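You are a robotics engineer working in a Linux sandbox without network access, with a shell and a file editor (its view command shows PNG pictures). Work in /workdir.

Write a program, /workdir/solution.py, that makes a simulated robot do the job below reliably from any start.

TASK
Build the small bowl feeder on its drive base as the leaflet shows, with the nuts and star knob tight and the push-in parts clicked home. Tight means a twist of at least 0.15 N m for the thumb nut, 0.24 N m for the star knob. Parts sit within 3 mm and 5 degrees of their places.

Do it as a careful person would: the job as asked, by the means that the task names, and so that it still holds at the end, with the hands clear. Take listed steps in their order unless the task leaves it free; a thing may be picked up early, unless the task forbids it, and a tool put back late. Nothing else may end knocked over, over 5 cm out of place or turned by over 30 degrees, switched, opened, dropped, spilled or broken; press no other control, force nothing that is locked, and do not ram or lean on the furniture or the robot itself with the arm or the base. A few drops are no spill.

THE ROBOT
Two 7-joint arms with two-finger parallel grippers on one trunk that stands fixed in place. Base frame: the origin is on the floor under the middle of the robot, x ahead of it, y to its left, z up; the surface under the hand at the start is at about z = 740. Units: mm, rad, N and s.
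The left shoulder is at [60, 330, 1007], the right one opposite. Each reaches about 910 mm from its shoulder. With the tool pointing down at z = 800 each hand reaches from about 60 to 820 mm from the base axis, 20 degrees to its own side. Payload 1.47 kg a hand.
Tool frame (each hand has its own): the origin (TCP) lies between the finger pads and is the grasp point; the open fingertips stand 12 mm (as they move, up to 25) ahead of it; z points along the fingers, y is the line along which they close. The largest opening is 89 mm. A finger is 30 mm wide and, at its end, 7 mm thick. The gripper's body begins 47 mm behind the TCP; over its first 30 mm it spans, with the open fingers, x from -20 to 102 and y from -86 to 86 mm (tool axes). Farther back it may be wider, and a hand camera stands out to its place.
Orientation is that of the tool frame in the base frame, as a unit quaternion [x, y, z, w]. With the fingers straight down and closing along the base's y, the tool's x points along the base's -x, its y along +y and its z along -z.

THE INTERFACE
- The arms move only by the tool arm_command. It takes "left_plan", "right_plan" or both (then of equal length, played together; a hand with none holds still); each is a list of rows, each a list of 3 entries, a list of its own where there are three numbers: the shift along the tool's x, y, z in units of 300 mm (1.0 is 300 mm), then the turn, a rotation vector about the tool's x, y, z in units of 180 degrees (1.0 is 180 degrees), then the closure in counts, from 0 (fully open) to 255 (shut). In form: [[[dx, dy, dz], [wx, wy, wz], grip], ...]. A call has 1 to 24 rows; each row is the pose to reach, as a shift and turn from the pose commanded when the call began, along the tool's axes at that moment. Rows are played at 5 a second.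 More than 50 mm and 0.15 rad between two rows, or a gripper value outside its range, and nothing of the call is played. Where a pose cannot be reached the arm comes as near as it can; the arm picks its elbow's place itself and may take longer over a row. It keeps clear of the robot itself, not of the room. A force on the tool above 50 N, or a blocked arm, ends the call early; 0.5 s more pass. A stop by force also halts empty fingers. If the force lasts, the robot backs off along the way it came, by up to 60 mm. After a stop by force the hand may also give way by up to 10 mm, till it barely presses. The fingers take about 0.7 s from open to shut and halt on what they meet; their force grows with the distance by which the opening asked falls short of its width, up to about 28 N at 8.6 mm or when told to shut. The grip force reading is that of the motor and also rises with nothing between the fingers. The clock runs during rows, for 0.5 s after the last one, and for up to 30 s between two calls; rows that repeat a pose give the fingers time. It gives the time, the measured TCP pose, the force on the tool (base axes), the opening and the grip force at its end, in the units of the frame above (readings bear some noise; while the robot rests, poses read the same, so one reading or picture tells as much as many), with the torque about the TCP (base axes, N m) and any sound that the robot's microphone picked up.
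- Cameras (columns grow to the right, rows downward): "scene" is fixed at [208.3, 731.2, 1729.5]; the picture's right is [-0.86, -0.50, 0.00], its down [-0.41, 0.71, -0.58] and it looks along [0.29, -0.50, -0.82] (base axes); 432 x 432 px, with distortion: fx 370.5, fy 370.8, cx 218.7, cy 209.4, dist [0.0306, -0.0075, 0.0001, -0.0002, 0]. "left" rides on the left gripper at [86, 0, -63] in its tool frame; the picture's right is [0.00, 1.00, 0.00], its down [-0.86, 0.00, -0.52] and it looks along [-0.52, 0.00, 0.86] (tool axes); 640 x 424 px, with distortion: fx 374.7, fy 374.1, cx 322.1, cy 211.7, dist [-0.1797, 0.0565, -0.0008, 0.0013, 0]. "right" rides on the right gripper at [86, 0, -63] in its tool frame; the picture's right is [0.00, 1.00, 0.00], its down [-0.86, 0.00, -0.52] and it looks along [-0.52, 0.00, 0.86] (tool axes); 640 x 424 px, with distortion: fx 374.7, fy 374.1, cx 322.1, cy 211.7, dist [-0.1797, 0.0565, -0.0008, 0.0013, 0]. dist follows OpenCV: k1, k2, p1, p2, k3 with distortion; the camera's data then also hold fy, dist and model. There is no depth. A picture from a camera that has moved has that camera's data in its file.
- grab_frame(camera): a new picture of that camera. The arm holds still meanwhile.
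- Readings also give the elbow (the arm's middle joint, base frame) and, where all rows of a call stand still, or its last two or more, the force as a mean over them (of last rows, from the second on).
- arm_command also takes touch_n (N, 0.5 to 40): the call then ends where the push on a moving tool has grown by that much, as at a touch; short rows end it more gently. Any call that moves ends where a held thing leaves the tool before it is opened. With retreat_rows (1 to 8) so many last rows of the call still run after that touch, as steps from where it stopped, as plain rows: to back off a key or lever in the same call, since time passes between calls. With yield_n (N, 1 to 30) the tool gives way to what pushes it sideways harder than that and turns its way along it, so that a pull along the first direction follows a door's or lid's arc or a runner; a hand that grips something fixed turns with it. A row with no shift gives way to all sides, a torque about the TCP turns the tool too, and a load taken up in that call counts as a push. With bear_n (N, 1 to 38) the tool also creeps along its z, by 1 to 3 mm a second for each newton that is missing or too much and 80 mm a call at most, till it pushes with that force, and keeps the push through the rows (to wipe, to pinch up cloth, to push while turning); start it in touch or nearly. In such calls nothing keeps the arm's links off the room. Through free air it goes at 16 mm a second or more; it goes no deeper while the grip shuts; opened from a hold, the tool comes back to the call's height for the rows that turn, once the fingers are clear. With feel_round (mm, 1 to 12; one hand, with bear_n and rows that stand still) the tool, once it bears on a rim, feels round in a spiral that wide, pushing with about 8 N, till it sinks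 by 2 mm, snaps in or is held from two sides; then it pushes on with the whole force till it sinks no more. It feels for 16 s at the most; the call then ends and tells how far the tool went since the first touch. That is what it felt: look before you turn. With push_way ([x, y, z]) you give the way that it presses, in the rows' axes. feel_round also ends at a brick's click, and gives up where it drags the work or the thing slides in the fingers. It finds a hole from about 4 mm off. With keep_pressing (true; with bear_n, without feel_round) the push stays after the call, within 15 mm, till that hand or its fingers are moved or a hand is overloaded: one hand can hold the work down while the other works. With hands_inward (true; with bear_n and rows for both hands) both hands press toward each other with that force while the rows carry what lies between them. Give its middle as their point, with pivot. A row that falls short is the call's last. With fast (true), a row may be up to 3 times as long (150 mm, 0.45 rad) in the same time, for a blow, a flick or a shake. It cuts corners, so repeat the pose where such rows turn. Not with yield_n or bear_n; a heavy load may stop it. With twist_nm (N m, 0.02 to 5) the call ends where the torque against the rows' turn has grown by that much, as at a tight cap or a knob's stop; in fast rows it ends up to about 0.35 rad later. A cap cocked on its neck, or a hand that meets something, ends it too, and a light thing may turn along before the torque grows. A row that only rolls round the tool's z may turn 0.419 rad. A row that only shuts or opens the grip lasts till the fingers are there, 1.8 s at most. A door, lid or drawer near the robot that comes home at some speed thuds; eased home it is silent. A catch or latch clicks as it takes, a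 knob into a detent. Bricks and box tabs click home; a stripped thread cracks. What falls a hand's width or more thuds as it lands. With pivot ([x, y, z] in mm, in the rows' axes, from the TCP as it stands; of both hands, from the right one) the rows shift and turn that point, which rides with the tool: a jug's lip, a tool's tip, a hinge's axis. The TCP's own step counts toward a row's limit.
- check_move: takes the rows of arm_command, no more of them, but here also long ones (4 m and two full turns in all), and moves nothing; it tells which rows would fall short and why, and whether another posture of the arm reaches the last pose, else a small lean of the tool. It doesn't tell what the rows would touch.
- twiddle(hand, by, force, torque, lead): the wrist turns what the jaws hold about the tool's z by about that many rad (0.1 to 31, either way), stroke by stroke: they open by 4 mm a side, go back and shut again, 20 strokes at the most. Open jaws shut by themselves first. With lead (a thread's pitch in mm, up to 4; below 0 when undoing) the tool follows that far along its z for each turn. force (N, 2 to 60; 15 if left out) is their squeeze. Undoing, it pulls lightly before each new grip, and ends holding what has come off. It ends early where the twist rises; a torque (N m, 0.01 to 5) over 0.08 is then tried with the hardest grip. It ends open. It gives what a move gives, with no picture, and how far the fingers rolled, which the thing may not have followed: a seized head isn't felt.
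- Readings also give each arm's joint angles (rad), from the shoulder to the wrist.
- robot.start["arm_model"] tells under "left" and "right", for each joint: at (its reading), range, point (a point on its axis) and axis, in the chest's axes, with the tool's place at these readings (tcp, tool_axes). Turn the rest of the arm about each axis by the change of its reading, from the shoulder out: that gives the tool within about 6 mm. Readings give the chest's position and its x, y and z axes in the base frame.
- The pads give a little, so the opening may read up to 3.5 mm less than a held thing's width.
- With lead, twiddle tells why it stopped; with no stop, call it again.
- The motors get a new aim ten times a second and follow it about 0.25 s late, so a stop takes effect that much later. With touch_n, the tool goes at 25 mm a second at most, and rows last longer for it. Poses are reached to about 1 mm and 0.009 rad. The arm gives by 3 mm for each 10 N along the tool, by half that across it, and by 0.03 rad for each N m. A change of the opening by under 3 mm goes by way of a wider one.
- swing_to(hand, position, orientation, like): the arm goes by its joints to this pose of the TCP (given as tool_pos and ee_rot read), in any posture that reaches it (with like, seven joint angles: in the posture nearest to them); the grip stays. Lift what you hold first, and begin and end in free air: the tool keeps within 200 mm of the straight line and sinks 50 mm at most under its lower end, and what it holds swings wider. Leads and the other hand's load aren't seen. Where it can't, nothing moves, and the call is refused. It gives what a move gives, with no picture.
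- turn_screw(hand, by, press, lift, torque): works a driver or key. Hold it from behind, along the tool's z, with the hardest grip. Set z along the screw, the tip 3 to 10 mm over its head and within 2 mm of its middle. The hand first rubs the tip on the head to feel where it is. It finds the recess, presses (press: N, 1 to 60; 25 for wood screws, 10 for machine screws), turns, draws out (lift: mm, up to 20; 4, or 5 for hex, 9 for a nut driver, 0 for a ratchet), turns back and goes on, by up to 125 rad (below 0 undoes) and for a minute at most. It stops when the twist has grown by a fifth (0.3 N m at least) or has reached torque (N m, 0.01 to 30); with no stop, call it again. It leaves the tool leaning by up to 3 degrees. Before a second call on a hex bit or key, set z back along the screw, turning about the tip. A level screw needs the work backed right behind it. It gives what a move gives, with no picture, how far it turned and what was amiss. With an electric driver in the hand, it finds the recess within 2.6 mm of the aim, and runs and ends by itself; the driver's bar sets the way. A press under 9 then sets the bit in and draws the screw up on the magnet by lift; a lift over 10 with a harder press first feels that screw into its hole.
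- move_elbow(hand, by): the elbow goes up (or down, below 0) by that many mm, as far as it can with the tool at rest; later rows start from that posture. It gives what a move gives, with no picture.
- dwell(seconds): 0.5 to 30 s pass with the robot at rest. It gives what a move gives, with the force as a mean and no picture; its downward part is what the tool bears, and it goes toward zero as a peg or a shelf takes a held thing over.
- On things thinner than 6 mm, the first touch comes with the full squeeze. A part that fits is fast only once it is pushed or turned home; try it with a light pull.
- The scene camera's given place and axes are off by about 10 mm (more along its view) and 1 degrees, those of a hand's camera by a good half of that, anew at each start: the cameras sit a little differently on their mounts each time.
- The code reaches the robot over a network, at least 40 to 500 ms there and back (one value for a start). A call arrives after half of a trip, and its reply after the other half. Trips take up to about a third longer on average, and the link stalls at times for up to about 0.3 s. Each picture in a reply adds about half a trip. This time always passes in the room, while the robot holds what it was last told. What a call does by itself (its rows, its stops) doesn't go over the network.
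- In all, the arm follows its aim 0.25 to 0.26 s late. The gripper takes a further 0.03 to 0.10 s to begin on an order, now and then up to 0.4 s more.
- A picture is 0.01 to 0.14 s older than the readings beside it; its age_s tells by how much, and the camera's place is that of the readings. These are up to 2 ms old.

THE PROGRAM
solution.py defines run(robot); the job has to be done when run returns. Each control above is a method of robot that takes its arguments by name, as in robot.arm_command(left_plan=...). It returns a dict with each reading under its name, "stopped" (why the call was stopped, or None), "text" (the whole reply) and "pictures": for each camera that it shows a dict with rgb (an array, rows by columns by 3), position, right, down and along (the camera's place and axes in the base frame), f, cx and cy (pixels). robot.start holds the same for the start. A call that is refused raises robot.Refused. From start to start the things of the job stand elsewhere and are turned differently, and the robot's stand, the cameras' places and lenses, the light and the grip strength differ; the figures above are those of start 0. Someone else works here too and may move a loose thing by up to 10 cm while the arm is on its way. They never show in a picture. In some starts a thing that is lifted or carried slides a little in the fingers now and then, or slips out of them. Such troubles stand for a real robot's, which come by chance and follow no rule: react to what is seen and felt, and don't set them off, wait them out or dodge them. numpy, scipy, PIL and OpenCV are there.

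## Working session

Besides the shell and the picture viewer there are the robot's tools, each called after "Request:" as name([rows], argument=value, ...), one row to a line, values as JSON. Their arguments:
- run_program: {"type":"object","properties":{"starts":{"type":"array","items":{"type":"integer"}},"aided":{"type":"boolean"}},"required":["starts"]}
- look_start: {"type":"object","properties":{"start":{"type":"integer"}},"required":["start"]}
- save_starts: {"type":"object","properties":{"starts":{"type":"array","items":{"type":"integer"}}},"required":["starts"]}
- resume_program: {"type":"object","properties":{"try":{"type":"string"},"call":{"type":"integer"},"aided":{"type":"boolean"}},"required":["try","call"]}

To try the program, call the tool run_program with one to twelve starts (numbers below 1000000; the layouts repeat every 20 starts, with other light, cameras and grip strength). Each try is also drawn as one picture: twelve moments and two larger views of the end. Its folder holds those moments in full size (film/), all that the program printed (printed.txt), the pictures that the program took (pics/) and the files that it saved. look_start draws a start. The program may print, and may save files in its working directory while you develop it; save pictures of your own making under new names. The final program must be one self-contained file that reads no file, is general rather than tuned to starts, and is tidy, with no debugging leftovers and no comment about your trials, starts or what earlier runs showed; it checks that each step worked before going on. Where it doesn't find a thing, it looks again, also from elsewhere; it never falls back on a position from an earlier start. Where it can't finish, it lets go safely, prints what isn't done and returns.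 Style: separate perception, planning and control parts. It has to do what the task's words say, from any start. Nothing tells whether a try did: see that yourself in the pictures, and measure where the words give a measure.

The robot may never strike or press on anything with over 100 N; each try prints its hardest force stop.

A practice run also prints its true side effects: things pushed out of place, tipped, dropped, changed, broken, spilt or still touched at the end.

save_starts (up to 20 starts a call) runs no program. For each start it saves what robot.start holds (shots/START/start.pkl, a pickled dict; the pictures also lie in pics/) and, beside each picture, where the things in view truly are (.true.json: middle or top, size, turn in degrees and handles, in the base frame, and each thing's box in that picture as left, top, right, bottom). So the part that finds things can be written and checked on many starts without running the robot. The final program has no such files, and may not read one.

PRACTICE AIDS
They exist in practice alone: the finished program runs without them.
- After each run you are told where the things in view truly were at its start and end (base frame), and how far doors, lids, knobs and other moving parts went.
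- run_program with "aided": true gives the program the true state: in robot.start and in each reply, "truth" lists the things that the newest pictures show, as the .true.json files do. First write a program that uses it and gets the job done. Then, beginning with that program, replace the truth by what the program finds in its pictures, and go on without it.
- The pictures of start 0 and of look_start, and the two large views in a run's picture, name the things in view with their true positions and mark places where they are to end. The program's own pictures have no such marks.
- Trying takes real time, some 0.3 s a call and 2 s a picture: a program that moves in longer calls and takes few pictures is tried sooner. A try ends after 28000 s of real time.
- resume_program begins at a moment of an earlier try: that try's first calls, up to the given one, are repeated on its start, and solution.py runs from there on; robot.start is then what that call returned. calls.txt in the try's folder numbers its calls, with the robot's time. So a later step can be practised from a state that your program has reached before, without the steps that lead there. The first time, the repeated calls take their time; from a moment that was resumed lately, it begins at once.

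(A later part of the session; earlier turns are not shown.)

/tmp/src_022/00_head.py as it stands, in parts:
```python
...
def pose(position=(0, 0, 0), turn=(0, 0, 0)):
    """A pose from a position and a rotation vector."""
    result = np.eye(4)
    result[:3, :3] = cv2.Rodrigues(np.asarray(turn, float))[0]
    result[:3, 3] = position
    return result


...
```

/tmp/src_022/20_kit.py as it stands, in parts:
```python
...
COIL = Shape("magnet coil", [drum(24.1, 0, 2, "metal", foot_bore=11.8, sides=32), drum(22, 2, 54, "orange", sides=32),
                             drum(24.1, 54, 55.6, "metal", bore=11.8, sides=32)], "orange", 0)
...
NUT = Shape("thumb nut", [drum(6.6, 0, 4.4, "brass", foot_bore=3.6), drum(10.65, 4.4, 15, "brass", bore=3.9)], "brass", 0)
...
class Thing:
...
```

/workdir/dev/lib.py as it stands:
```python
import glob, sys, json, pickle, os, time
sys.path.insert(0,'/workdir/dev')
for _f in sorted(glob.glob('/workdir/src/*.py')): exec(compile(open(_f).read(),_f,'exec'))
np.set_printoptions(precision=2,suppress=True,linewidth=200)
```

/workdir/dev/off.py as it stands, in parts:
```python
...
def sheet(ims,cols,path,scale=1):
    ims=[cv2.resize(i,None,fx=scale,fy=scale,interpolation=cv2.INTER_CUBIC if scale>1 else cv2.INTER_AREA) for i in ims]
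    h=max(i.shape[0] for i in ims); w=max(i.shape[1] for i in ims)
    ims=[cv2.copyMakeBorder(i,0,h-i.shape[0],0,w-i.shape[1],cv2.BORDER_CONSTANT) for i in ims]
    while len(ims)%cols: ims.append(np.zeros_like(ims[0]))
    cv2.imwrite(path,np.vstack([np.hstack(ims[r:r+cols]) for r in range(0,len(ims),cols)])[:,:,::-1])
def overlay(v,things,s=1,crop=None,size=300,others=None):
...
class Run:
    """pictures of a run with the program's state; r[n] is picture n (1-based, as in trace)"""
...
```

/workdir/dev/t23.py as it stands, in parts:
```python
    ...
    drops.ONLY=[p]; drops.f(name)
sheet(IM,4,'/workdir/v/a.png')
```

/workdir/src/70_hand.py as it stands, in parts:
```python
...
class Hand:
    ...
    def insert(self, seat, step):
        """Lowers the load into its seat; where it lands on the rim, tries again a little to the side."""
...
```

```bash
cd /workdir; cat src/85_builder.py
```

```text
class Builder:
    """Works through the leaflet. Each round looks at where the step's part is and does what comes next for it."""
    ROUNDS = 14             # for any one step
    AWKWARD = 7.0           # the cost above which a part is rather set down on the way

    def __init__(self, robot):
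        self.link = Link(robot)
        self.hands = {hand.arm: hand for hand in (Hand(self.link, side) for side in ("left", "right"))}
        self.bench, self.steps = Bench(list(self.hands.values())), leaflet_steps()
        self.parts, self.fast = {}, set()       # each step's part; the steps whose part has clicked or is tight
        self.failures, self.missing = [], set()
        # The parts that were last set down on the way, pressed on, and found to offer no grip.
        self.staged = self.pressed = self.beyond_grip = None

    def undone(self):
        return [step for step in self.steps if step not in self.parts or not self.parts[step].fitted or self.parts[step].lost]

    def build(self):
        for hand in self.hands.values():
            hand.swing(hand.arm.waiting)
        self.bench.survey()
        rounds = Counter()
        while self.undone() or self.found_wanting():
            step = self.undone()[0]
            rounds[step] += 1
            if rounds[step] > self.ROUNDS:
                raise Stuck(f"the {step.shape.name} could not be fitted")
            try:
                self.find_lost(self.part_for(step))
                if step is self.undone()[0]:
                    self.advance(step, self.parts[step])
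            except Trouble as trouble:
                print(f"{step.shape.name}: {trouble}; trying again")

    def found_wanting(self):
        """Looks the finished feeder over, and tells whether a part has come out of its place."""
        views = self.bench.round_feeder(330, (2.1, 0.0, -2.1))
        self.bench.check_parts(views, self.bench.base.middle)
        return bool(self.undone())

    def find_lost(self, needed):
        """Looks for all lost parts, since the hands have to keep clear of them; only the one needed has to turn up."""
        for part in sorted(self.bench.things, key=lambda thing: thing is not needed):
            if part.lost and (part is needed or part not in self.missing):
                self.bench.relocate(part)
                if part.lost:
                    self.missing.add(part)
            if needed.lost:
                raise Stuck(f"the {needed.shape.name} is nowhere to be seen")

    def part_for(self, step):
        if step not in self.parts:
            spare = [thing for thing in self.bench.things if thing.shape is step.shape and thing not in self.parts.values()]
            self.parts[step] = min(spare, key=lambda thing: (thing.lost, distance(thing.pose, self.seat(step))))
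            self.failures, self.link.latched = [], False
        return self.parts[step]

    def seat(self, step):
        """Where a step's part belongs, given where the parts under it really are."""
        seat = self.bench.base.pose @ step.seat
        if not step.rests_on:
            return seat
        tops = [under.shape.corners[under.shape.corners[:, 2] > 0.5 * under.shape.height] for under in step.rests_on]
        ideal = np.vstack([place(self.bench.base.pose @ under.seat, top) for under, top in zip(step.rests_on, tops)])
        real = np.vstack([place(self.parts[under].pose, top) for under, top in zip(step.rests_on, tops)])
        turn = Rotation.align_vectors(real - real.mean(0), ideal - ideal.mean(0))[0]
        position = real.mean(0) + turn.apply(seat[:3, 3] - ideal.mean(0))
        return upright(*position[:2], seat[2, 3], yaw_of(turn.as_matrix() @ seat[:3, :3]))

    def progress(self, step, part):
        """Whether a part has entered its seat, whether it sits square in it, and whether it is home."""
        seat = self.seat(step)
        *aside, height = part.pose[:3, 3] - seat[:3, 3]
        angle = np.arccos(part.pose[2, 2].clip(-1, 1)) if step.pitch else part.deviation(seat)[1]
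        entered = np.hypot(*aside) < 3.5 and -3 < height < step.entry - 1.5 and angle < 0.2
        square = entered and np.hypot(*aside) < 2.2 and angle < 0.07
        return entered, square, square and abs(height) < 2

    def advance(self, step, part):
        entered, square, home = self.progress(step, part)
        if not entered:
            self.fast.discard(step)
        elif step.clicks and self.link.latched:
            self.fast.add(step)
        if home and (step in self.fast or not (step.clicks or step.pitch)):
            part.fitted, part.pose = True, self.aligned(step, part.pose)
            print(f"{step.shape.name}: fitted")
        elif entered and step.pitch:
            self.tighten(step, part)
        elif square and step.clicks and part.score > 0.37 and self.pressed is not part:
            self.press_home(step, part)
        else:
            self.fetch(step, part)

    def aligned(self, step, actual):
        """Of the poses that look like the actual one, that nearest to the step's seat."""
        turn = yaw_of(self.seat(step)) - yaw_of(actual)
        return actual @ upright(yaw=turn - (wrap(turn, 2 * PI / step.shape.fold) if step.shape.fold else 0))

    def planner(self, part):
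        return Planner(list(self.hands), self.bench.table, self.bench.known(part), self.failures)

    def carry_route(self, part, plan, start, rise):
        load = self.hands[plan.arm].load or Thing(part.shape, inverse(plan.grasp.pose))
        return plan_route(plan.arm, Obstacles(self.bench.known(part)), self.bench.table, start, shifted(plan.goal, rise * UP),
                          (plan.grasp.pinch.width,) * 2, load)

    def workable(self, part, plans, rise, dearest=np.inf):
        """The first of the plans for which there are ways to the part and from there to its goal."""
        for plan in itertools.islice(itertools.takewhile(lambda plan: plan.cost < dearest, plans), 25):
            hand, hover = self.hands[plan.arm], backed_off(plan.pick, plan.grasp.standoff)
            if (self.carry_route(part, plan, plan.pick, rise) is not None
                    and (hand.load or self.bench.route(hand, hover, plan.grasp.opening) is not None)):
                return plan
        return None

    def at_seat(self, step, part):
        return distance(part.pose, self.seat(step)) < step.entry and part.pose[2, 2] > 0.9

    def choose(self, step, part):
        """A plan for a part, if there is one, and whether it ends in the seat or on open table."""
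        planner, seat = self.planner(part), self.seat(step)
        if self.at_seat(step, part) or part.shape.height > 150 or part.standing and self.staged is part:
            dearest = np.inf
        else:
            dearest = self.AWKWARD * part.standing
        for plans, to_seat, limit in ((planner.to_seat, True, dearest), (planner.to_table, False, np.inf), (planner.to_seat, True, np.inf)):
            plan = limit and self.workable(part, plans(part, seat), step.rise if to_seat else 14, limit)
            if plan:
                return plan, to_seat
        return None, False

    def fetch(self, step, part):
        """Takes a part to its seat or, if it cannot go there as it lies, stands it on open table."""
        plan, to_seat = self.choose(step, part)
        if plan:
            self.beyond_grip = None
            self.transfer(step, part, plan, to_seat)
        elif self.beyond_grip is not part:
            self.beyond_grip, part.lost = part, True
            raise Trouble("there is no way to grip it")
        else:
            self.make_room(step, part)

    def make_room(self, step, part):
        """Moves aside the nearest of the loose parts round one that the hands cannot get at."""
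        loose = [thing for thing in self.bench.known(part) if thing.shape in PINCHES and not thing.fitted]
        for other in sorted(loose, key=lambda thing: distance(thing.pose, part.pose)):
            if distance(other.pose, part.pose) < Planner.ELBOW_ROOM:
                plan = self.workable(other, self.planner(other).to_table(other, self.seat(step), clear_of=part), 14)
                if plan:
                    return self.transfer(step, other, plan, False)
        raise Stuck(f"the hands cannot get at the {part.shape.name}")

    def transfer(self, step, part, plan, to_seat):
        hand, sagging = self.hands[plan.arm], np.hypot(*(part.middle - plan.pick[:3, 3])[:2]) > 40
        at_seat = self.at_seat(step, part)
        self.pick_up(part, plan)
        self.fast.discard(step)
        self.pressed, self.link.latched = None, self.link.latched and at_seat
        try:
            if to_seat:
                self.try_seat(step, part, plan, sagging)
            if hand.load:
                self.set_down(step, part, None if to_seat else plan, replace(plan.grasp, pose=inverse(hand.load.pose)), hand)
        except Slipped:
            part.pose, part.lost, hand.load = hand.tool @ hand.load.pose, True, None
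            raise
        except Trouble:
            if hand.load:
                part.pose = hand.abandon()
            part.lost = True
            raise

    def pick_up(self, part, plan):
        hand, grasp = self.hands[plan.arm], plan.grasp
        self.failures.append(plan.pick)
        self.bench.travel(hand, backed_off(plan.pick, grasp.standoff), grasp.opening)
        goal = self.bench.confirm(part, hand) @ plan.pick
        if distance(goal, plan.pick) > 4:
            self.failures.pop()
            raise Trouble("it has been moved")
        try:
            hand.approach(goal)
            hand.grip(part.shape, grasp, goal)
        except Trouble:
            part.lost = len(self.failures) > 1
            raise
        self.failures.pop()

    def carry(self, part, plan, rise, sagging):
        """Carries the load to a little over its goal, and looks how it hangs in the fingers there."""
        hand = self.hands[plan.arm]
        way = self.carry_route(part, plan, hand.tool, rise)
        if way is None:
            raise Trouble("there is no way to carry it")
        hand.follow(way[:1], way[1:], [shifted(plan.goal, rise * UP)])
        view = hand.look()
        hand.load = refine_held(hand.load, view, self.bench.table, self.bench.known(part), sagging)
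        return view

    def try_seat(self, step, part, plan, sagging):
        """Carries the load to its seat and fits it there; if that fails it stays in the hand."""
        hand = self.hands[plan.arm]
        turn = inverse(self.seat(step)) @ plan.goal @ inverse(plan.grasp.pose)
        try:
            view = self.carry(part, plan, step.rise, sagging)
            if hand.load.deviation(inverse(plan.grasp.pose))[1] > 0.25 or not plan.grasp.fits(hand.opening):
                raise Trouble("it has shifted in the fingers")
            self.remeasure([view], part, [Thing(part.shape, hand.tool @ hand.load.pose)])
            hand.insert(self.seat(step) @ turn, step)
        except Slipped:
            raise
        except Trouble as trouble:
            print(f"{step.shape.name}: {trouble}; setting it down")
            self.failures.append(plan.goal)
            return
        part.pose = hand.tool @ hand.load.pose
        hand.let_go(plan.grasp)
        self.inspect(step, part, hand)

    def set_down(self, step, part, plan, grasp, hand):
        """Stands the load on the table, by a plan or wherever there is room."""
        if plan is None:
            part.pose = hand.tool @ inverse(grasp.pose)
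            plan = self.workable(part, self.planner(part).to_table(replace(part), self.seat(step), (hand, grasp)), 14)
        if plan is None:
            raise Trouble("there is no way to the table")
        self.carry(part, plan, 14, False)
        hand.feel(shifted(plan.goal, -1 * UP), 2.5, 2.5)
        released = hand.tool @ hand.load.pose
        part.pose, self.staged = released, part
        hand.let_go(grasp)
        part.pose = upright(*released[:2, 3], TABLE_Z, yaw_of(released))
        seen = refine(part, [hand.look()], self.bench.known(part), doubts=(12, 6, 3, 2, 1.5, 1, 1))
        part.pose, part.lost = seen.pose, released[2, 2] < 0.9 or seen.score < 0.42

    def remeasure(self, views, part, covers=()):
        """Corrects the poses of the fitted parts that others are still to rest on."""
        for under in {under for step in self.undone() for under in step.rests_on} - set(self.undone()):
            thing = self.parts[under]
            seen = refine_seated(thing, views, self.bench.known(thing, *[part] * len(covers)) + list(covers))
            if seen.score > 0.33 and seen.seen > 200 and distance(seen.pose, thing.pose) < 2.5:
                thing.pose = halfway(thing.pose, seen.pose)

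    def inspect(self, step, part, hand):
        """Looks how a part sits that has been let go of in its seat; if it may have caught askew, from more sides."""
        views, seat, others = [hand.look()], self.seat(step), self.bench.known(part)
        spins = (0, 0.35, -0.35) if step.pitch and part.shape.fold else (0,)
        seen = refine_placed(part, views, others, seat, spins)
        entered, _, home = self.progress(step, seen)
        if step.clicks or seen.score < 0.3 or not (entered if step.pitch else home):
            views += self.bench.looks_at(part.middle, 170 + part.shape.extent, (1.2, -1.2), [hand], part)
            seen = refine_placed(part, views, others, seat, spins)
            askew, clicked = refine_askew(seen, views, others), step.clicks and self.link.latched
            seen = max(seen, askew, key=lambda fit: fit.score - 0.08 * (fit is askew) + 0.2 * (clicked and self.progress(step, fit)[2]))
        part.pose, part.score, part.lost = seen.pose, seen.score, seen.score < 0.27
        self.remeasure(views, part)

    def from_above(self, part, tools, grasp):
        """Brings the best hand over the best of some poses of the tool, as upright as its reach allows, and gives both."""
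        planner = self.planner(part)
        choices = [(cost + 0.3 * abs(wrist) + distance(hand.tool, tool) / 300, hand, tool) for arm, hand in self.hands.items()
                   for tool, cost, wrist in planner.stances(arm.tipped(tools, 0.06), grasp, [arm], arm.HOVER_TIP)[arm]]
        for _, hand, tool in sorted(choices, key=lambda choice: choice[0]):
            hover = hand.arm.hover(tool, grasp.standoff)
            if self.bench.route(hand, hover, grasp.opening) is not None:
                self.bench.travel(hand, hover, grasp.opening)
                return hand, tool
        raise Trouble("no hand gets at it")

    def tighten(self, step, part):
        """Screws down a part that sits on its stud."""
        seat, pinch = self.seat(step), PINCHES[part.shape][0]
        grasp = Grasp(part.shape, pinch, pointing_down(pinch.point + (fingertip(pinch.width) - pinch.depth + 1.5) * UP, 0), 0)
        at = upright(*seat[:2, 3], part.pose[2, 3], yaw_of(part.pose))
        hand, tool = self.from_above(part, at @ symmetries(part.shape) @ grasp.pose, grasp)
        hand.approach(tool)
        if hand.screw(shifted(tool, seat[:3, 3] - at[:3, 3]), step):
            self.fast.add(step)
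        part.pose = upright(*seat[:3, 3], yaw_of(hand.tool @ inverse(grasp.pose)))
        hand.draw_back(grasp)
        self.inspect(step, part, hand)

    def press_home(self, step, part):
        """Presses on a part that has entered its seat but has not clicked."""
        seat, top = self.seat(step), (0, 0, part.shape.height)
        grasp = Grasp(part.shape, Pinch(top, "round", 0, 0), pointing_down(top + fingertip(0) * UP, 0), 0)
        hand, tool = self.from_above(part, upright(*part.pose[:3, 3]) @ symmetries(KNOB) @ grasp.pose, grasp)
        hand.press(shifted(tool, (seat[2, 3] - part.pose[2, 3]) * UP))
        self.pressed = part
        hand.draw_back(grasp)
        hand.set_fingers(60)
        self.inspect(step, part, hand)

    def withdraw(self):
        """Takes both hands away, having let go of anything that they still hold."""
        for hand in self.hands.values():
            with suppress(Trouble):
                if hand.load:
                    hand.abandon()
                self.bench.park(hand)


def run(robot):
    builder = Builder(robot)
    try:
        builder.build()
    except (Trouble, Stuck) as trouble:
        print(f"Stopping: {trouble}.")
    builder.withdraw()
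    undone = [step.shape.name for step in builder.undone()]
    print("Not fitted: " + ", ".join(undone) + "." if undone else "The feeder is built.")
```

```bash
cd /workdir; cat dev/off.py dev/spy.py; cat runs/023_start51/printed.txt | head -50; ls runs/023_start51 | head; grep -n "relocate\|confirm" runs/023_start51/trace.txt | sed -n 1,80p | cut -c1-220 | tail -50
```

```text
from lib import *
NAMES={'fuse carrier':FUSE,'plug-in relay':RELAY,'leaf spring pack':SPRING}
for s in [*LOOSE,PILLAR,POST]: NAMES[s.name]=s
def loadpic(f):
    p=json.load(open(f+'.json')); p['rgb']=cv2.imread(f+'.png')[:,:,::-1].copy(); return p
def loadviews(d):
    log=json.load(open(d+'/log.json'))
    fs=[f[:-4] for f in sorted(glob.glob(d+'/pics/*.png')) if not os.path.basename(f).startswith('000')]
    cams={'left':Camera(),'right':Camera()}; out=[]; truth={}
    for f,l in zip(fs,log):
        v=View(loadpic(f),cams[l['hand']],pose(l[l['hand']+'_tool_pos'],Rotation.from_quat(l[l['hand']+'_ee_rot']).as_rotvec()),l[l['hand']+'_gripper_width']); v.tag=l['tag']; v.hand=l['hand']; v.log=l; out.append(v)
        for t in l['truth'] or []: truth[(t['name'],tuple(t['centre']))]=t
    return out,cams,list(truth.values())
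def sheet(ims,cols,path,scale=1):
    ims=[cv2.resize(i,None,fx=scale,fy=scale,interpolation=cv2.INTER_CUBIC if scale>1 else cv2.INTER_AREA) for i in ims]
    h=max(i.shape[0] for i in ims); w=max(i.shape[1] for i in ims)
    ims=[cv2.copyMakeBorder(i,0,h-i.shape[0],0,w-i.shape[1],cv2.BORDER_CONSTANT) for i in ims]
    while len(ims)%cols: ims.append(np.zeros_like(ims[0]))
    cv2.imwrite(path,np.vstack([np.hstack(ims[r:r+cols]) for r in range(0,len(ims),cols)])[:,:,::-1])
def overlay(v,things,s=1,crop=None,size=300,others=None):
    uv=[v.project(edge_points(t,v,[o for o in (others if others is not None else things) if o is not t])[0]) for t in things]
    uv=np.vstack(uv+[np.zeros((0,2))])
    M=np.array([[s,0,0],[0,s,0.]]); shape=tuple((v.size*s).astype(int))
    if crop is not None:
        c=v.project(place(crop.pose,crop.shape.corners)); c=np.clip(c,0,v.size); m=(c.min(0)+c.max(0))/2; s=size/((c.max(0)-c.min(0)).max()+24)
        M=np.array([[s,0,size/2-m[0]*s],[0,s,size/2-m[1]*s]]); shape=(size,size)
    im=cv2.warpAffine((255*(v.rgb/255.)**.75).astype('u1'),M,shape,flags=cv2.INTER_CUBIC)
    for p in uv*s+M[:,2]: cv2.circle(im,tuple(np.round(p*16).astype(int)),12,(255,0,255),-1,cv2.LINE_AA,4)
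    return im
RUNS=['runs/006_start1']+sorted(glob.glob('runs/007_*'))
BYNAME={s.name:s for s in [*LOOSE,PILLAR,POST,BASE,RACK,LEAFLET]}
class Run:
    """pictures of a run with the program's state; r[n] is picture n (1-based, as in trace)"""
    def __init__(s,name):
        s.d='/workdir/runs/'+name; s.meta=pickle.load(open(s.d+'/meta.pkl','rb'))
        s.fs=[f[:-4] for f in sorted(glob.glob(s.d+'/pics/*.png'),key=lambda f:int(os.path.basename(f).split('_')[0])) if not os.path.basename(f).startswith('000')]
        s.cams={'left':Camera(),'right':Camera()}; s.v={}
        for k,(f,m) in enumerate(zip(s.fs,s.meta)):
            p=json.load(open(f+'.json')); ax=np.transpose([p['right'],p['down'],p['along']])
            s.cams[m['hand']].compare(pose(p['position'],Rotation.from_matrix(ax).as_rotvec()),m['tool'])
        for h in s.cams: s.cams[h].offset=s.meta[-1]['offs'][h]
        for k in range(1,min(15,len(s.meta))): s[k]
    def __len__(s): return len(s.meta)
    def __getitem__(s,n):
        if n not in s.v:
            m=s.meta[n-1]; v=View(loadpic(s.fs[n-1]),s.cams[m['hand']],m['tool'],m['opening']); v.m=m; v.hand=m['hand']
            v.things=[Thing(BYNAME[a],b,fitted=c,lost=d) for a,b,c,d in m['things'] if a in BYNAME]
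            v.load=m['load'] and Thing(BYNAME[m['load'][0]],m['load'][1]); v.held=v.load and Thing(v.load.shape,v.tool@v.load.pose)
            s.v[n]=v
        return s.v[n]
# ---- dev only: logging ----
import pickle, json, time, traceback, builtins
np.set_printoptions(precision=2,suppress=True,linewidth=200)
LOG=open('trace.txt','w'); B=[None]; NP=[0]; META=[]; NC=[0]
def note(*a): builtins.print('%4d %5.0f'%(NC[0],B[0].link.reading['t'] if B[0] else 0),*a,file=LOG,flush=True)
def print(*a):
    note('##',*a)
    if not str(a[0]).endswith(': fitted'): builtins.print('%.0f'%B[0].link.reading['t'],*a)
def wrapm(cls,name,after=None,before=None):
    f=getattr(cls,name) if cls else globals()[name]
    def g(*a,**k):
        if before: before(*a,**k)
        r=f(*a,**k)
        if after: after(r,*a,**k)
        return r
    setattr(cls,name,g) if cls else globals().__setitem__(name,g)
def st(): 
    b=B[0].bench; return dict(table=b.table,things=[(t.shape.name,t.pose.copy(),t.fitted,t.lost) for t in b.things],offs={h.side:h.camera.offset for h in b.hands})
def pz(T): return '%s tilt %.0f yaw %.0f'%((T[:3,3]-[0,0,740]).round(1),np.degrees(np.arccos(T[2,2].clip(-1,1))),np.degrees(yaw_of(T)))
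def _call(r,s,c,**a):
    NC[0]+=1
    if r.get('heard') or (r.get('stopped') and 'as much as' not in r['stopped']) or c=='twiddle': note('   call',c,r.get('heard'),(r.get('stopped') or '')[:90],r.get('fingers rolled',''))
    if 'short' in r['text']: note('   TEXT',[l for l in r['text'].split('\n') if 'short' in l])
wrapm(Link,'call',_call)
def _look(v,h):
    NC[0]+=1; NP[0]+=1; META.append(dict(hand=h.side,tool=h.tool,opening=h.opening,load=h.load and (h.load.shape.name,h.load.pose),call=NC[0],truth=TRUTH[0],**st())); pickle.dump(META,open('meta.pkl','wb'))
wrapm(Hand,'look',_look)
wrapm(Builder,'__init__',lambda r,s,robot:B.__setitem__(0,s))
wrapm(Bench,'survey',lambda r,s:note('survey',s.table.ravel(),' '.join('%s %.2f%s'%(t.shape.name.split()[-1],t.score,' LOST'*bool(t.lost)) for t in s.things),pz(s.base.pose)))
wrapm(Bench,'confirm',lambda r,s,p,h:note('  confirm',p.shape.name,'pic',NP[0],(p.middle-place(inverse(r),p.middle)).round(1),'%.2f'%FIRST[0]))
wrapm(None,'reversed_fit',None,lambda t,v,o:FIRST.__setitem__(0,t.score)); FIRST=[0]
wrapm(Bench,'relocate',lambda r,s,p:(note('  relocated',p.shape.name,pz(p.pose),'pic',NP[0],'LOST'*bool(p.lost)),builtins.print('   found',pz(p.pose),'LOST'*bool(p.lost))),lambda s,p:note('  relocate',p.shape.name,'pic',NP[0]+1,pz(p.pose)))
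LAST=[None]; wrapm(None,'refine',lambda r,*a,**k:LAST.__setitem__(0,r))
wrapm(Search,'identify',lambda r,s,shape,spot,standing:standing or note('    identify',shape.name,pz(r.pose),'%.2f'%r.score))
wrapm(None,'refine_held',lambda r,l,v,tb,o,sag:note('  held pic',NP[0],(r.middle-l.middle).round(1),np.degrees(rotation_vector(r.pose@inverse(l.pose))).round(1),'%.2f'%r.score,int(r.seen)))
wrapm(None,'refine_seated',lambda r,t,v,o:note('    seated',t.shape.name,'pic',NP[0],(r.middle-t.middle).round(1),'%.2f'%r.score,int(r.seen)))
wrapm(None,'refine_placed',lambda r,t,v,o,seat,sp:note('    placed pic',NP[0],len(v),(r.pose-seat)[:3,3].round(1),'(%.1f) %.2f'%(t.pose[2,3]-seat[2,3],r.score)))
wrapm(None,'refine_askew',lambda r,t,v,o:note('    askew',(r.middle-t.middle).round(1),'%.1f deg %.2f'%(np.degrees(r.deviation(t.pose)[1]),r.score)))
def _check(r,s,views,spot):
    out=[]
    for t in s.things:
        if t.shape in PINCHES and np.hypot(*(t.middle-spot)[:2])<220:
            q=_refine(t,best_views(views,t,3),s.known(t),np.array([1,1,1,0,0,.02]),doubts=(2,1)); out.append('%s %.2f/%d%s'%(t.shape.name.split()[-1],q.score,q.seen,'!'*bool(t.lost)))
    note('  check',' '.join(out))
_refine=refine; wrapm(Bench,'check_parts',_check)
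SET=[]; wrapm(Hand,'settle',lambda r,h,g:SET.append((distance(h.tool,g),np.linalg.norm(rotation_vector(inverse(h.tool)@g)),NC[0]-SET0[0])),lambda *a:SET0.__setitem__(0,NC[0])); SET0=[0]
def lean(T): return round(np.degrees(np.arccos(-T[2,2].clip(-1,1)))*np.sign(-T[2,0] or 1))
wrapm(Builder,'pick_up',lambda r,s,p,pl:note('  gripped',s.hands[pl.arm].opening),lambda s,p,pl:note('pick',p.shape.name,pz(p.pose),s.hands[pl.arm].side,'cost %.1f grip %.1f lean %d -> %d'%(pl.cost,pl.grasp.cost,lean(pl.pick),lean(pl.goal)),'to',pz(pl.goal@inverse(pl.grasp.pose))))
GOAL=[None]
def _feel(r,h,goal,force,step):
    if GOAL[0] is not None: note('    feel',force,(h.tool-GOAL[0])[:3,3].round(1),'F',h.read('ft_force'),'w',h.opening,'latched'*h.link.latched)
wrapm(Hand,'feel',_feel)
wrapm(Hand,'insert',lambda *a:GOAL.__setitem__(0,None),lambda h,seat,step:GOAL.__setitem__(0,seat@inverse(h.load.pose)))
wrapm(Builder,'try_seat',lambda *a:GOAL.__setitem__(0,None))
wrapm(Hand,'press',lambda *a:GOAL.__setitem__(0,None),lambda h,goal:GOAL.__setitem__(0,goal))
wrapm(Builder,'inspect',lambda r,s,step,p,h:note('  inspect',(inverse(s.bench.base.pose@step.seat)@p.pose)[:3,3].round(1),'angle %.1f'%np.degrees(p.deviation(s.bench.base.pose@step.seat)[1]),'lost'*bool(p.lost),s.progress(step,p),'latched'*s.link.latched))
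wrapm(Builder,'set_down',lambda r,s,step,p,*a:note('  set down',pz(p.pose),'%.2f'%LAST[0].score,'lost'*bool(p.lost)))
TRUTH=[None]
class Proxy:
    def __init__(s,r): s.r=r
    def __getattr__(s,n): return getattr(s.r,n)
    def grab_frame(s,**k):
        r=s.r.grab_frame(**k); TRUTH[0]=r.get('truth'); return r
_run=run
def run(robot):
    t0=time.time()
    try: _run(Proxy(robot))
    except Exception: note(traceback.format_exc()); builtins.print(traceback.format_exc()[-700:])
    note('settle',np.percentile(SET,[25,50,75,95],axis=0).T.round(4).tolist() if SET else '')
    builtins.print('calls',NC[0],'pics',NP[0],'real %.0f cpu %.0f'%(time.time()-t0,time.process_time()))
235 fuse: the fuse slipped out of the fingers; trying again
   found [ 556.9 -134.     8.5] tilt 89 yaw -97 
431 relay: the relay slipped out of the fingers; trying again
   found [347.   -4.7   0. ] tilt 0 yaw -53 
674 spring pack: the spring pack slipped out of the fingers; trying again
   found [333.6 103.2  -0. ] tilt 0 yaw -173 
1037 thumb nut: the fingers shut to 0 mm, which does not fit the thumb nut; trying again
1047 thumb nut: the thumb nut is not where it was; trying again
   found [ 307.  -192.6   -0. ] tilt 0 yaw -0 
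1310 thumb nut: the thumb nut slipped out of the fingers; trying again
   found [ 678.9 -398.     2.3] tilt 21 yaw -46 
1395 thumb nut: the thumb nut lies the other way round; trying again
1407 thumb nut: the thumb nut is not where it was; trying again
   found [ 673.9 -403.    20.1] tilt 156 yaw -154 
1485 thumb nut: the thumb nut is not where it was; trying again
   found [ 673.5 -402.9   20. ] tilt 155 yaw -154 
1871 thumb nut: the thumb nut is not where it was; trying again
   found [ 673.3 -403.2   19.7] tilt 153 yaw -154 
2233 thumb nut: the thumb nut is not where it was; trying again
   found [ 673.4 -403.    20.1] tilt 155 yaw -154 
2631 thumb nut: the thumb nut is not where it was; trying again
   found [ 673.4 -403.1   19.6] tilt 153 yaw -154 
3020 thumb nut: the thumb nut is not where it was; trying again
   found [ 673.4 -403.2   19.6] tilt 154 yaw -154 
3409 thumb nut: the thumb nut is not where it was; trying again
   found [ 672.9 -403.6   19.7] tilt 149 yaw -155 
3798 thumb nut: the thumb nut is not where it was; trying again
   found [ 673.4 -403.2   19.6] tilt 153 yaw -154 
4151 thumb nut: the thumb nut is not where it was; trying again
   found [ 673.3 -403.1   19.8] tilt 154 yaw -154 
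4545 thumb nut: the thumb nut is not where it was; trying again
   found [ 673.4 -403.2   19.9] tilt 155 yaw -154 
4941 thumb nut: the thumb nut is not where it was; trying again
   found [ 673.3 -403.1   20. ] tilt 154 yaw -154 
5339 thumb nut: the thumb nut is not where it was; trying again
5339 Stopping: the thumb nut could not be fitted.
5344 Not fitted: thumb nut, feeder bowl, centre cone, star knob, rail pillar, rail pillar, feed rail, rail sensor, square post, level switch.
calls 1733 pics 395 real 7101 cpu 1920
calls.txt
film
film.png
meta.pkl
pics
printed.txt
solution.py
trace.txt
3:  57   166   confirm speed knob pic 15 [ 0.4 -0.2 -0. ] 0.72
18:  87   223   confirm fuse pic 20 [-0.2 -0.2 -0. ] 0.51
22:  93   235   relocate fuse pic 21 [492.9 -64.7  71.4] tilt 1 yaw -180
30: 113   289   relocated fuse [ 556.9 -134.     8.5] tilt 89 yaw -97 pic 26 
32: 120   326   confirm fuse pic 27 [-0.2 -0.4 -0. ] 0.59
37: 140   366   confirm fuse pic 30 [ 0.9 -0.2  0. ] 0.48
53: 172   424   confirm relay pic 35 [ 0.5  0.4 -0. ] 0.67
57: 175   431   relocate relay pic 36 [428.4 -39.2  74. ] tilt 0 yaw 151
64: 187   460   relocated relay [347.   -4.7   0. ] tilt 0 yaw -53 pic 38 
66: 191   489   confirm relay pic 39 [-0.4  0.6 -0. ] 0.55
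85: 224   550   confirm magnet coil pic 44 [-0.3  0.1 -0. ] 0.57
96: 241   587   confirm spring pack pic 47 [-0.1  0.  -0. ] 0.61
107: 258   618   confirm spring pack pic 50 [-0.3 -0.3 -0. ] 0.69
121: 282   663   confirm spring pack pic 53 [ 0.  0. -0.] 0.66
125: 288   674   relocate spring pack pic 54 [412.4  82.   73.7] tilt 0 yaw 164
132: 300   702   relocated spring pack [333.6 103.2  -0. ] tilt 0 yaw -173 pic 56 
134: 304   734   confirm spring pack pic 57 [-0.   0.1  0. ] 0.66
149: 325   774   confirm armature plate pic 60 [-0.4  0.2 -0. ] 0.55
166: 344   818   confirm thumb nut pic 63 [0.2 0.4 0. ] 0.76
194: 383  1025   confirm thumb nut pic 67 [ 0.4 -0.2  0. ] 0.82
198: 395  1047   relocate thumb nut pic 69 [ 349.6 -278.3    0. ] tilt 0 yaw 4
205: 405  1066   relocated thumb nut [ 307.  -192.6   -0. ] tilt 0 yaw -0 pic 71 
207: 409  1092   confirm thumb nut pic 72 [-0.5 -0.1 -0. ] 0.68
232: 443  1300   confirm thumb nut pic 76 [-0.   0.2  0. ] 0.71
236: 449  1310   relocate thumb nut pic 77 [ 673.4 -323.8   22.8] tilt 0 yaw 143
244: 471  1373   relocated thumb nut [ 678.9 -398.     2.3] tilt 21 yaw -46 pic 82 
249: 479  1407   relocate thumb nut pic 85 [ 675.9 -402.4   16.4] tilt 159 yaw -46
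257: 500  1468   relocated thumb nut [ 673.9 -403.    20.1] tilt 156 yaw -154 pic 90 
260: 503  1485   relocate thumb nut pic 92 [ 673.9 -403.    20.1] tilt 156 yaw -154
292: 621  1829   relocated thumb nut [ 673.5 -402.9   20. ] tilt 155 yaw -154 pic 121 
295: 625  1871   relocate thumb nut pic 123 [ 673.5 -402.9   20. ] tilt 155 yaw -154
326: 735  2188   relocated thumb nut [ 673.3 -403.2   19.7] tilt 153 yaw -154 pic 149 
329: 740  2233   relocate thumb nut pic 151 [ 673.3 -403.2   19.7] tilt 153 yaw -154
361: 860  2590   relocated thumb nut [ 673.4 -403.    20.1] tilt 155 yaw -154 pic 180 
364: 864  2631   relocate thumb nut pic 182 [ 673.4 -403.    20.1] tilt 155 yaw -154
396: 984  2978   relocated thumb nut [ 673.4 -403.1   19.6] tilt 153 yaw -154 pic 211 
399: 988  3020   relocate thumb nut pic 213 [ 673.4 -403.1   19.6] tilt 153 yaw -154
431:1109  3364   relocated thumb nut [ 673.4 -403.2   19.6] tilt 154 yaw -154 pic 242 
434:1114  3409   relocate thumb nut pic 244 [ 673.4 -403.2   19.6] tilt 154 yaw -154
466:1234  3753   relocated thumb nut [ 672.9 -403.6   19.7] tilt 149 yaw -155 pic 273 
469:1239  3798   relocate thumb nut pic 275 [ 672.9 -403.6   19.7] tilt 149 yaw -155
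500:1350  4110   relocated thumb nut [ 673.4 -403.2   19.6] tilt 153 yaw -154 pic 301 
503:1354  4151   relocate thumb nut pic 303 [ 673.4 -403.2   19.6] tilt 153 yaw -154
535:1475  4503   relocated thumb nut [ 673.3 -403.1   19.8] tilt 154 yaw -154 pic 332 
538:1479  4545   relocate thumb nut pic 334 [ 673.3 -403.1   19.8] tilt 154 yaw -154
570:1601  4900   relocated thumb nut [ 673.4 -403.2   19.9] tilt 155 yaw -154 pic 363 
573:1605  4941   relocate thumb nut pic 365 [ 673.4 -403.2   19.9] tilt 155 yaw -154
605:1728  5298   relocated thumb nut [ 673.3 -403.1   20. ] tilt 154 yaw -154 pic 394 
```

```bash
cd /workdir; sed -n 236,292p runs/023_start51/trace.txt | cut -c1-200; cat dev/lib.py; cat > /tmp/a.py <<'E'
import sys; sys.path.insert(0,'/workdir/dev')
from off import *
r=Run('023_start51')
ims=[]
for n in (77,78,79,80,81,82,83,84,85,88,89,90,91,122,150):
    v=r[n]; t=Thing(NUT,pose((675,-401,742)))
    ims.append(overlay(v,[],crop=Thing(COIL,pose((675,-401,730))),size=300))
    cv2.putText(ims[-1],str(n),(5,20),0,0.6,(255,0,0),2)
sheet(ims,5,'/workdir/v/a.png')
E
OMP_NUM_THREADS=1 python /tmp/a.py
```

```text
 449  1310   relocate thumb nut pic 77 [ 673.4 -323.8   22.8] tilt 0 yaw 143
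 461  1333   check cone 0.76/1473 nut 0.12/428! knob 0.67/1074 post 0.79/1213 pillar 0.67/666 pillar 0.71/492
 461  1333     identify thumb nut [ 670.9 -403.8    4.8] tilt 47 yaw -58 0.72
 461  1333     identify thumb nut [ 567.5 -261.7   43.8] tilt 165 yaw 71 0.40
 461  1333     identify thumb nut [ 573.5 -194.7   34.2] tilt 85 yaw 82 0.40
 461  1333     identify thumb nut [501.1 -79.5   0. ] tilt 0 yaw 0 0.02
 461  1333     identify thumb nut [ 651.6 -322.2  125.8] tilt 104 yaw -87 0.05
 471  1373     identify thumb nut [ 678.9 -398.     2.3] tilt 21 yaw -46 0.59
 471  1373   relocated thumb nut [ 678.9 -398.     2.3] tilt 21 yaw -46 pic 82 
 471  1373 pick thumb nut [ 678.9 -398.     2.3] tilt 21 yaw -46 right cost 2.5 grip 0.0 lean 14 -> -7 to [ 648. -480.    0.] tilt 0 yaw 60
 475  1395 ## thumb nut: the thumb nut lies the other way round; trying again
 475  1395 pick thumb nut [ 675.9 -402.4   16.4] tilt 159 yaw -46 right cost 35.0 grip 2.6 lean 9 -> -60 to [ 644.2 -486.5   11. ] tilt 90 yaw 59
 479  1407 ## thumb nut: the thumb nut is not where it was; trying again
 479  1407   relocate thumb nut pic 85 [ 675.9 -402.4   16.4] tilt 159 yaw -46
 490  1431   check cone 0.78/1458 rail 0.75/3556 nut 0.37/596! post 0.74/1162 pillar 0.73/464
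 490  1431     identify thumb nut [ 680.4 -398.     2.6] tilt 26 yaw 36 0.64
 490  1431     identify thumb nut [ 572.  -253.6   31.8] tilt 91 yaw 116 0.44
 490  1431     identify thumb nut [ 472.6 -180.3   69.8] tilt 34 yaw -139 0.30
 490  1431     identify thumb nut [ 544.1 -176.1   85.5] tilt 31 yaw -165 0.36
 490  1431     identify thumb nut [ 474.2 -200.8   83.8] tilt 34 yaw 69 0.31
 500  1468     identify thumb nut [ 673.9 -403.    20.1] tilt 156 yaw -154 0.57
 500  1468   relocated thumb nut [ 673.9 -403.    20.1] tilt 156 yaw -154 pic 90 
 500  1468 pick thumb nut [ 673.9 -403.    20.1] tilt 156 yaw -154 right cost 34.1 grip 1.2 lean 23 -> -60 to [ 644.4 -486.3   13.6] tilt 75 yaw -120
 503  1485 ## thumb nut: the thumb nut is not where it was; trying again
 503  1485   relocate thumb nut pic 92 [ 673.9 -403.    20.1] tilt 156 yaw -154
 514  1509   check cone 0.77/1454 rail 0.73/3617 nut 0.45/598! post 0.76/1155 pillar 0.74/454
 514  1509     identify thumb nut [ 467.1 -175.8   85.4] tilt 127 yaw 176 0.24
 514  1509     identify thumb nut [ 485.3 -174.5   82.4] tilt 70 yaw 42 0.19
 514  1509     identify thumb nut [ 562.  -268.7   37. ] tilt 100 yaw -16 0.42
 514  1509     identify thumb nut [ 472.1 -219.9  107. ] tilt 48 yaw 21 0.21
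 514  1509     identify thumb nut [ 481.9 -230.7  103.9] tilt 34 yaw -170 0.32
 524  1542     identify thumb nut [ 486.4 -227.6  106.2] tilt 10 yaw 180 -0.11
 530  1558   check cone 0.77/1313 rail 0.75/3677 nut 0.45/598! post 0.73/1615 pillar 0.71/1245
 530  1558     identify thumb nut [ 562.3 -261.4   44.5] tilt 167 yaw -34 0.35
 530  1558     identify thumb nut [ 576.8 -312.3   21.2] tilt 164 yaw -59 0.32
 530  1558     identify thumb nut [ 568.1 -285.9   12.4] tilt 98 yaw 121 0.28
 530  1558     identify thumb nut [ 570.6 -266.1   33.4] tilt 98 yaw -131 0.41
 530  1558     identify thumb nut [ 567.7 -225.2   15.8] tilt 92 yaw 90 0.47
 561  1641   check cone 0.77/1310 rail 0.75/3890 nut 0.45/598! post 0.73/1615 pillar 0.71/1245
 561  1641     identify thumb nut [437.5 -80.9   0. ] tilt 0 yaw 0 0.06
 561  1641     identify thumb nut [496.9 -81.6  12. ] tilt 63 yaw -174 0.55
 561  1641     identify thumb nut [ 557.  -257.3   33.6] tilt 95 yaw 74 0.42
 561  1641     identify thumb nut [ 562.1 -202.2   44.2] tilt 165 yaw -63 0.34
 561  1641     identify thumb nut [493.7 -50.   29.7] tilt 98 yaw -134 0.42
 599  1760   check cone 0.77/1274 rail 0.78/3986 nut 0.47/611! post 0.67/1401 pillar 0.72/1144
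 599  1760     identify thumb nut [ 564.8 -256.7   44.5] tilt 167 yaw 131 0.37
 599  1760     identify thumb nut [ 570.5 -197.6   36.1] tilt 126 yaw 124 0.37
 599  1760     identify thumb nut [501.9 -82.6   0. ] tilt 0 yaw 180 0.04
 599  1760     identify thumb nut [439.5 -86.8   3.7] tilt 28 yaw -9 0.11
 599  1760     identify thumb nut [ 576.2 -294.3   17.2] tilt 130 yaw 14 0.36
 621  1829   check cone 0.77/1274 rail 0.78/3986 nut 0.47/611! post 0.67/1401 pillar 0.72/1144
 621  1829     identify thumb nut [ 564.8 -256.7   44.5] tilt 167 yaw 131 0.37
 621  1829     identify thumb nut [498.6 -40.3  19.6] tilt 31 yaw 169 0.36
 621  1829     identify thumb nut [445.7 -49.6  26.9] tilt 82 yaw 2 0.41
 621  1829     identify thumb nut [ 570.5 -197.6   36.1] tilt 126 yaw 124 0.37
 621  1829     identify thumb nut [499.5 -90.8   9.5] tilt 63 yaw 2 0.09
 621  1829   relocated thumb nut [ 673.5 -402.9   20. ] tilt 155 yaw -154 pic 121 
import glob, sys, json, pickle, os, time
sys.path.insert(0,'/workdir/dev')
for _f in sorted(glob.glob('/workdir/src/*.py')): exec(compile(open(_f).read(),_f,'exec'))
np.set_printoptions(precision=2,suppress=True,linewidth=200)
```

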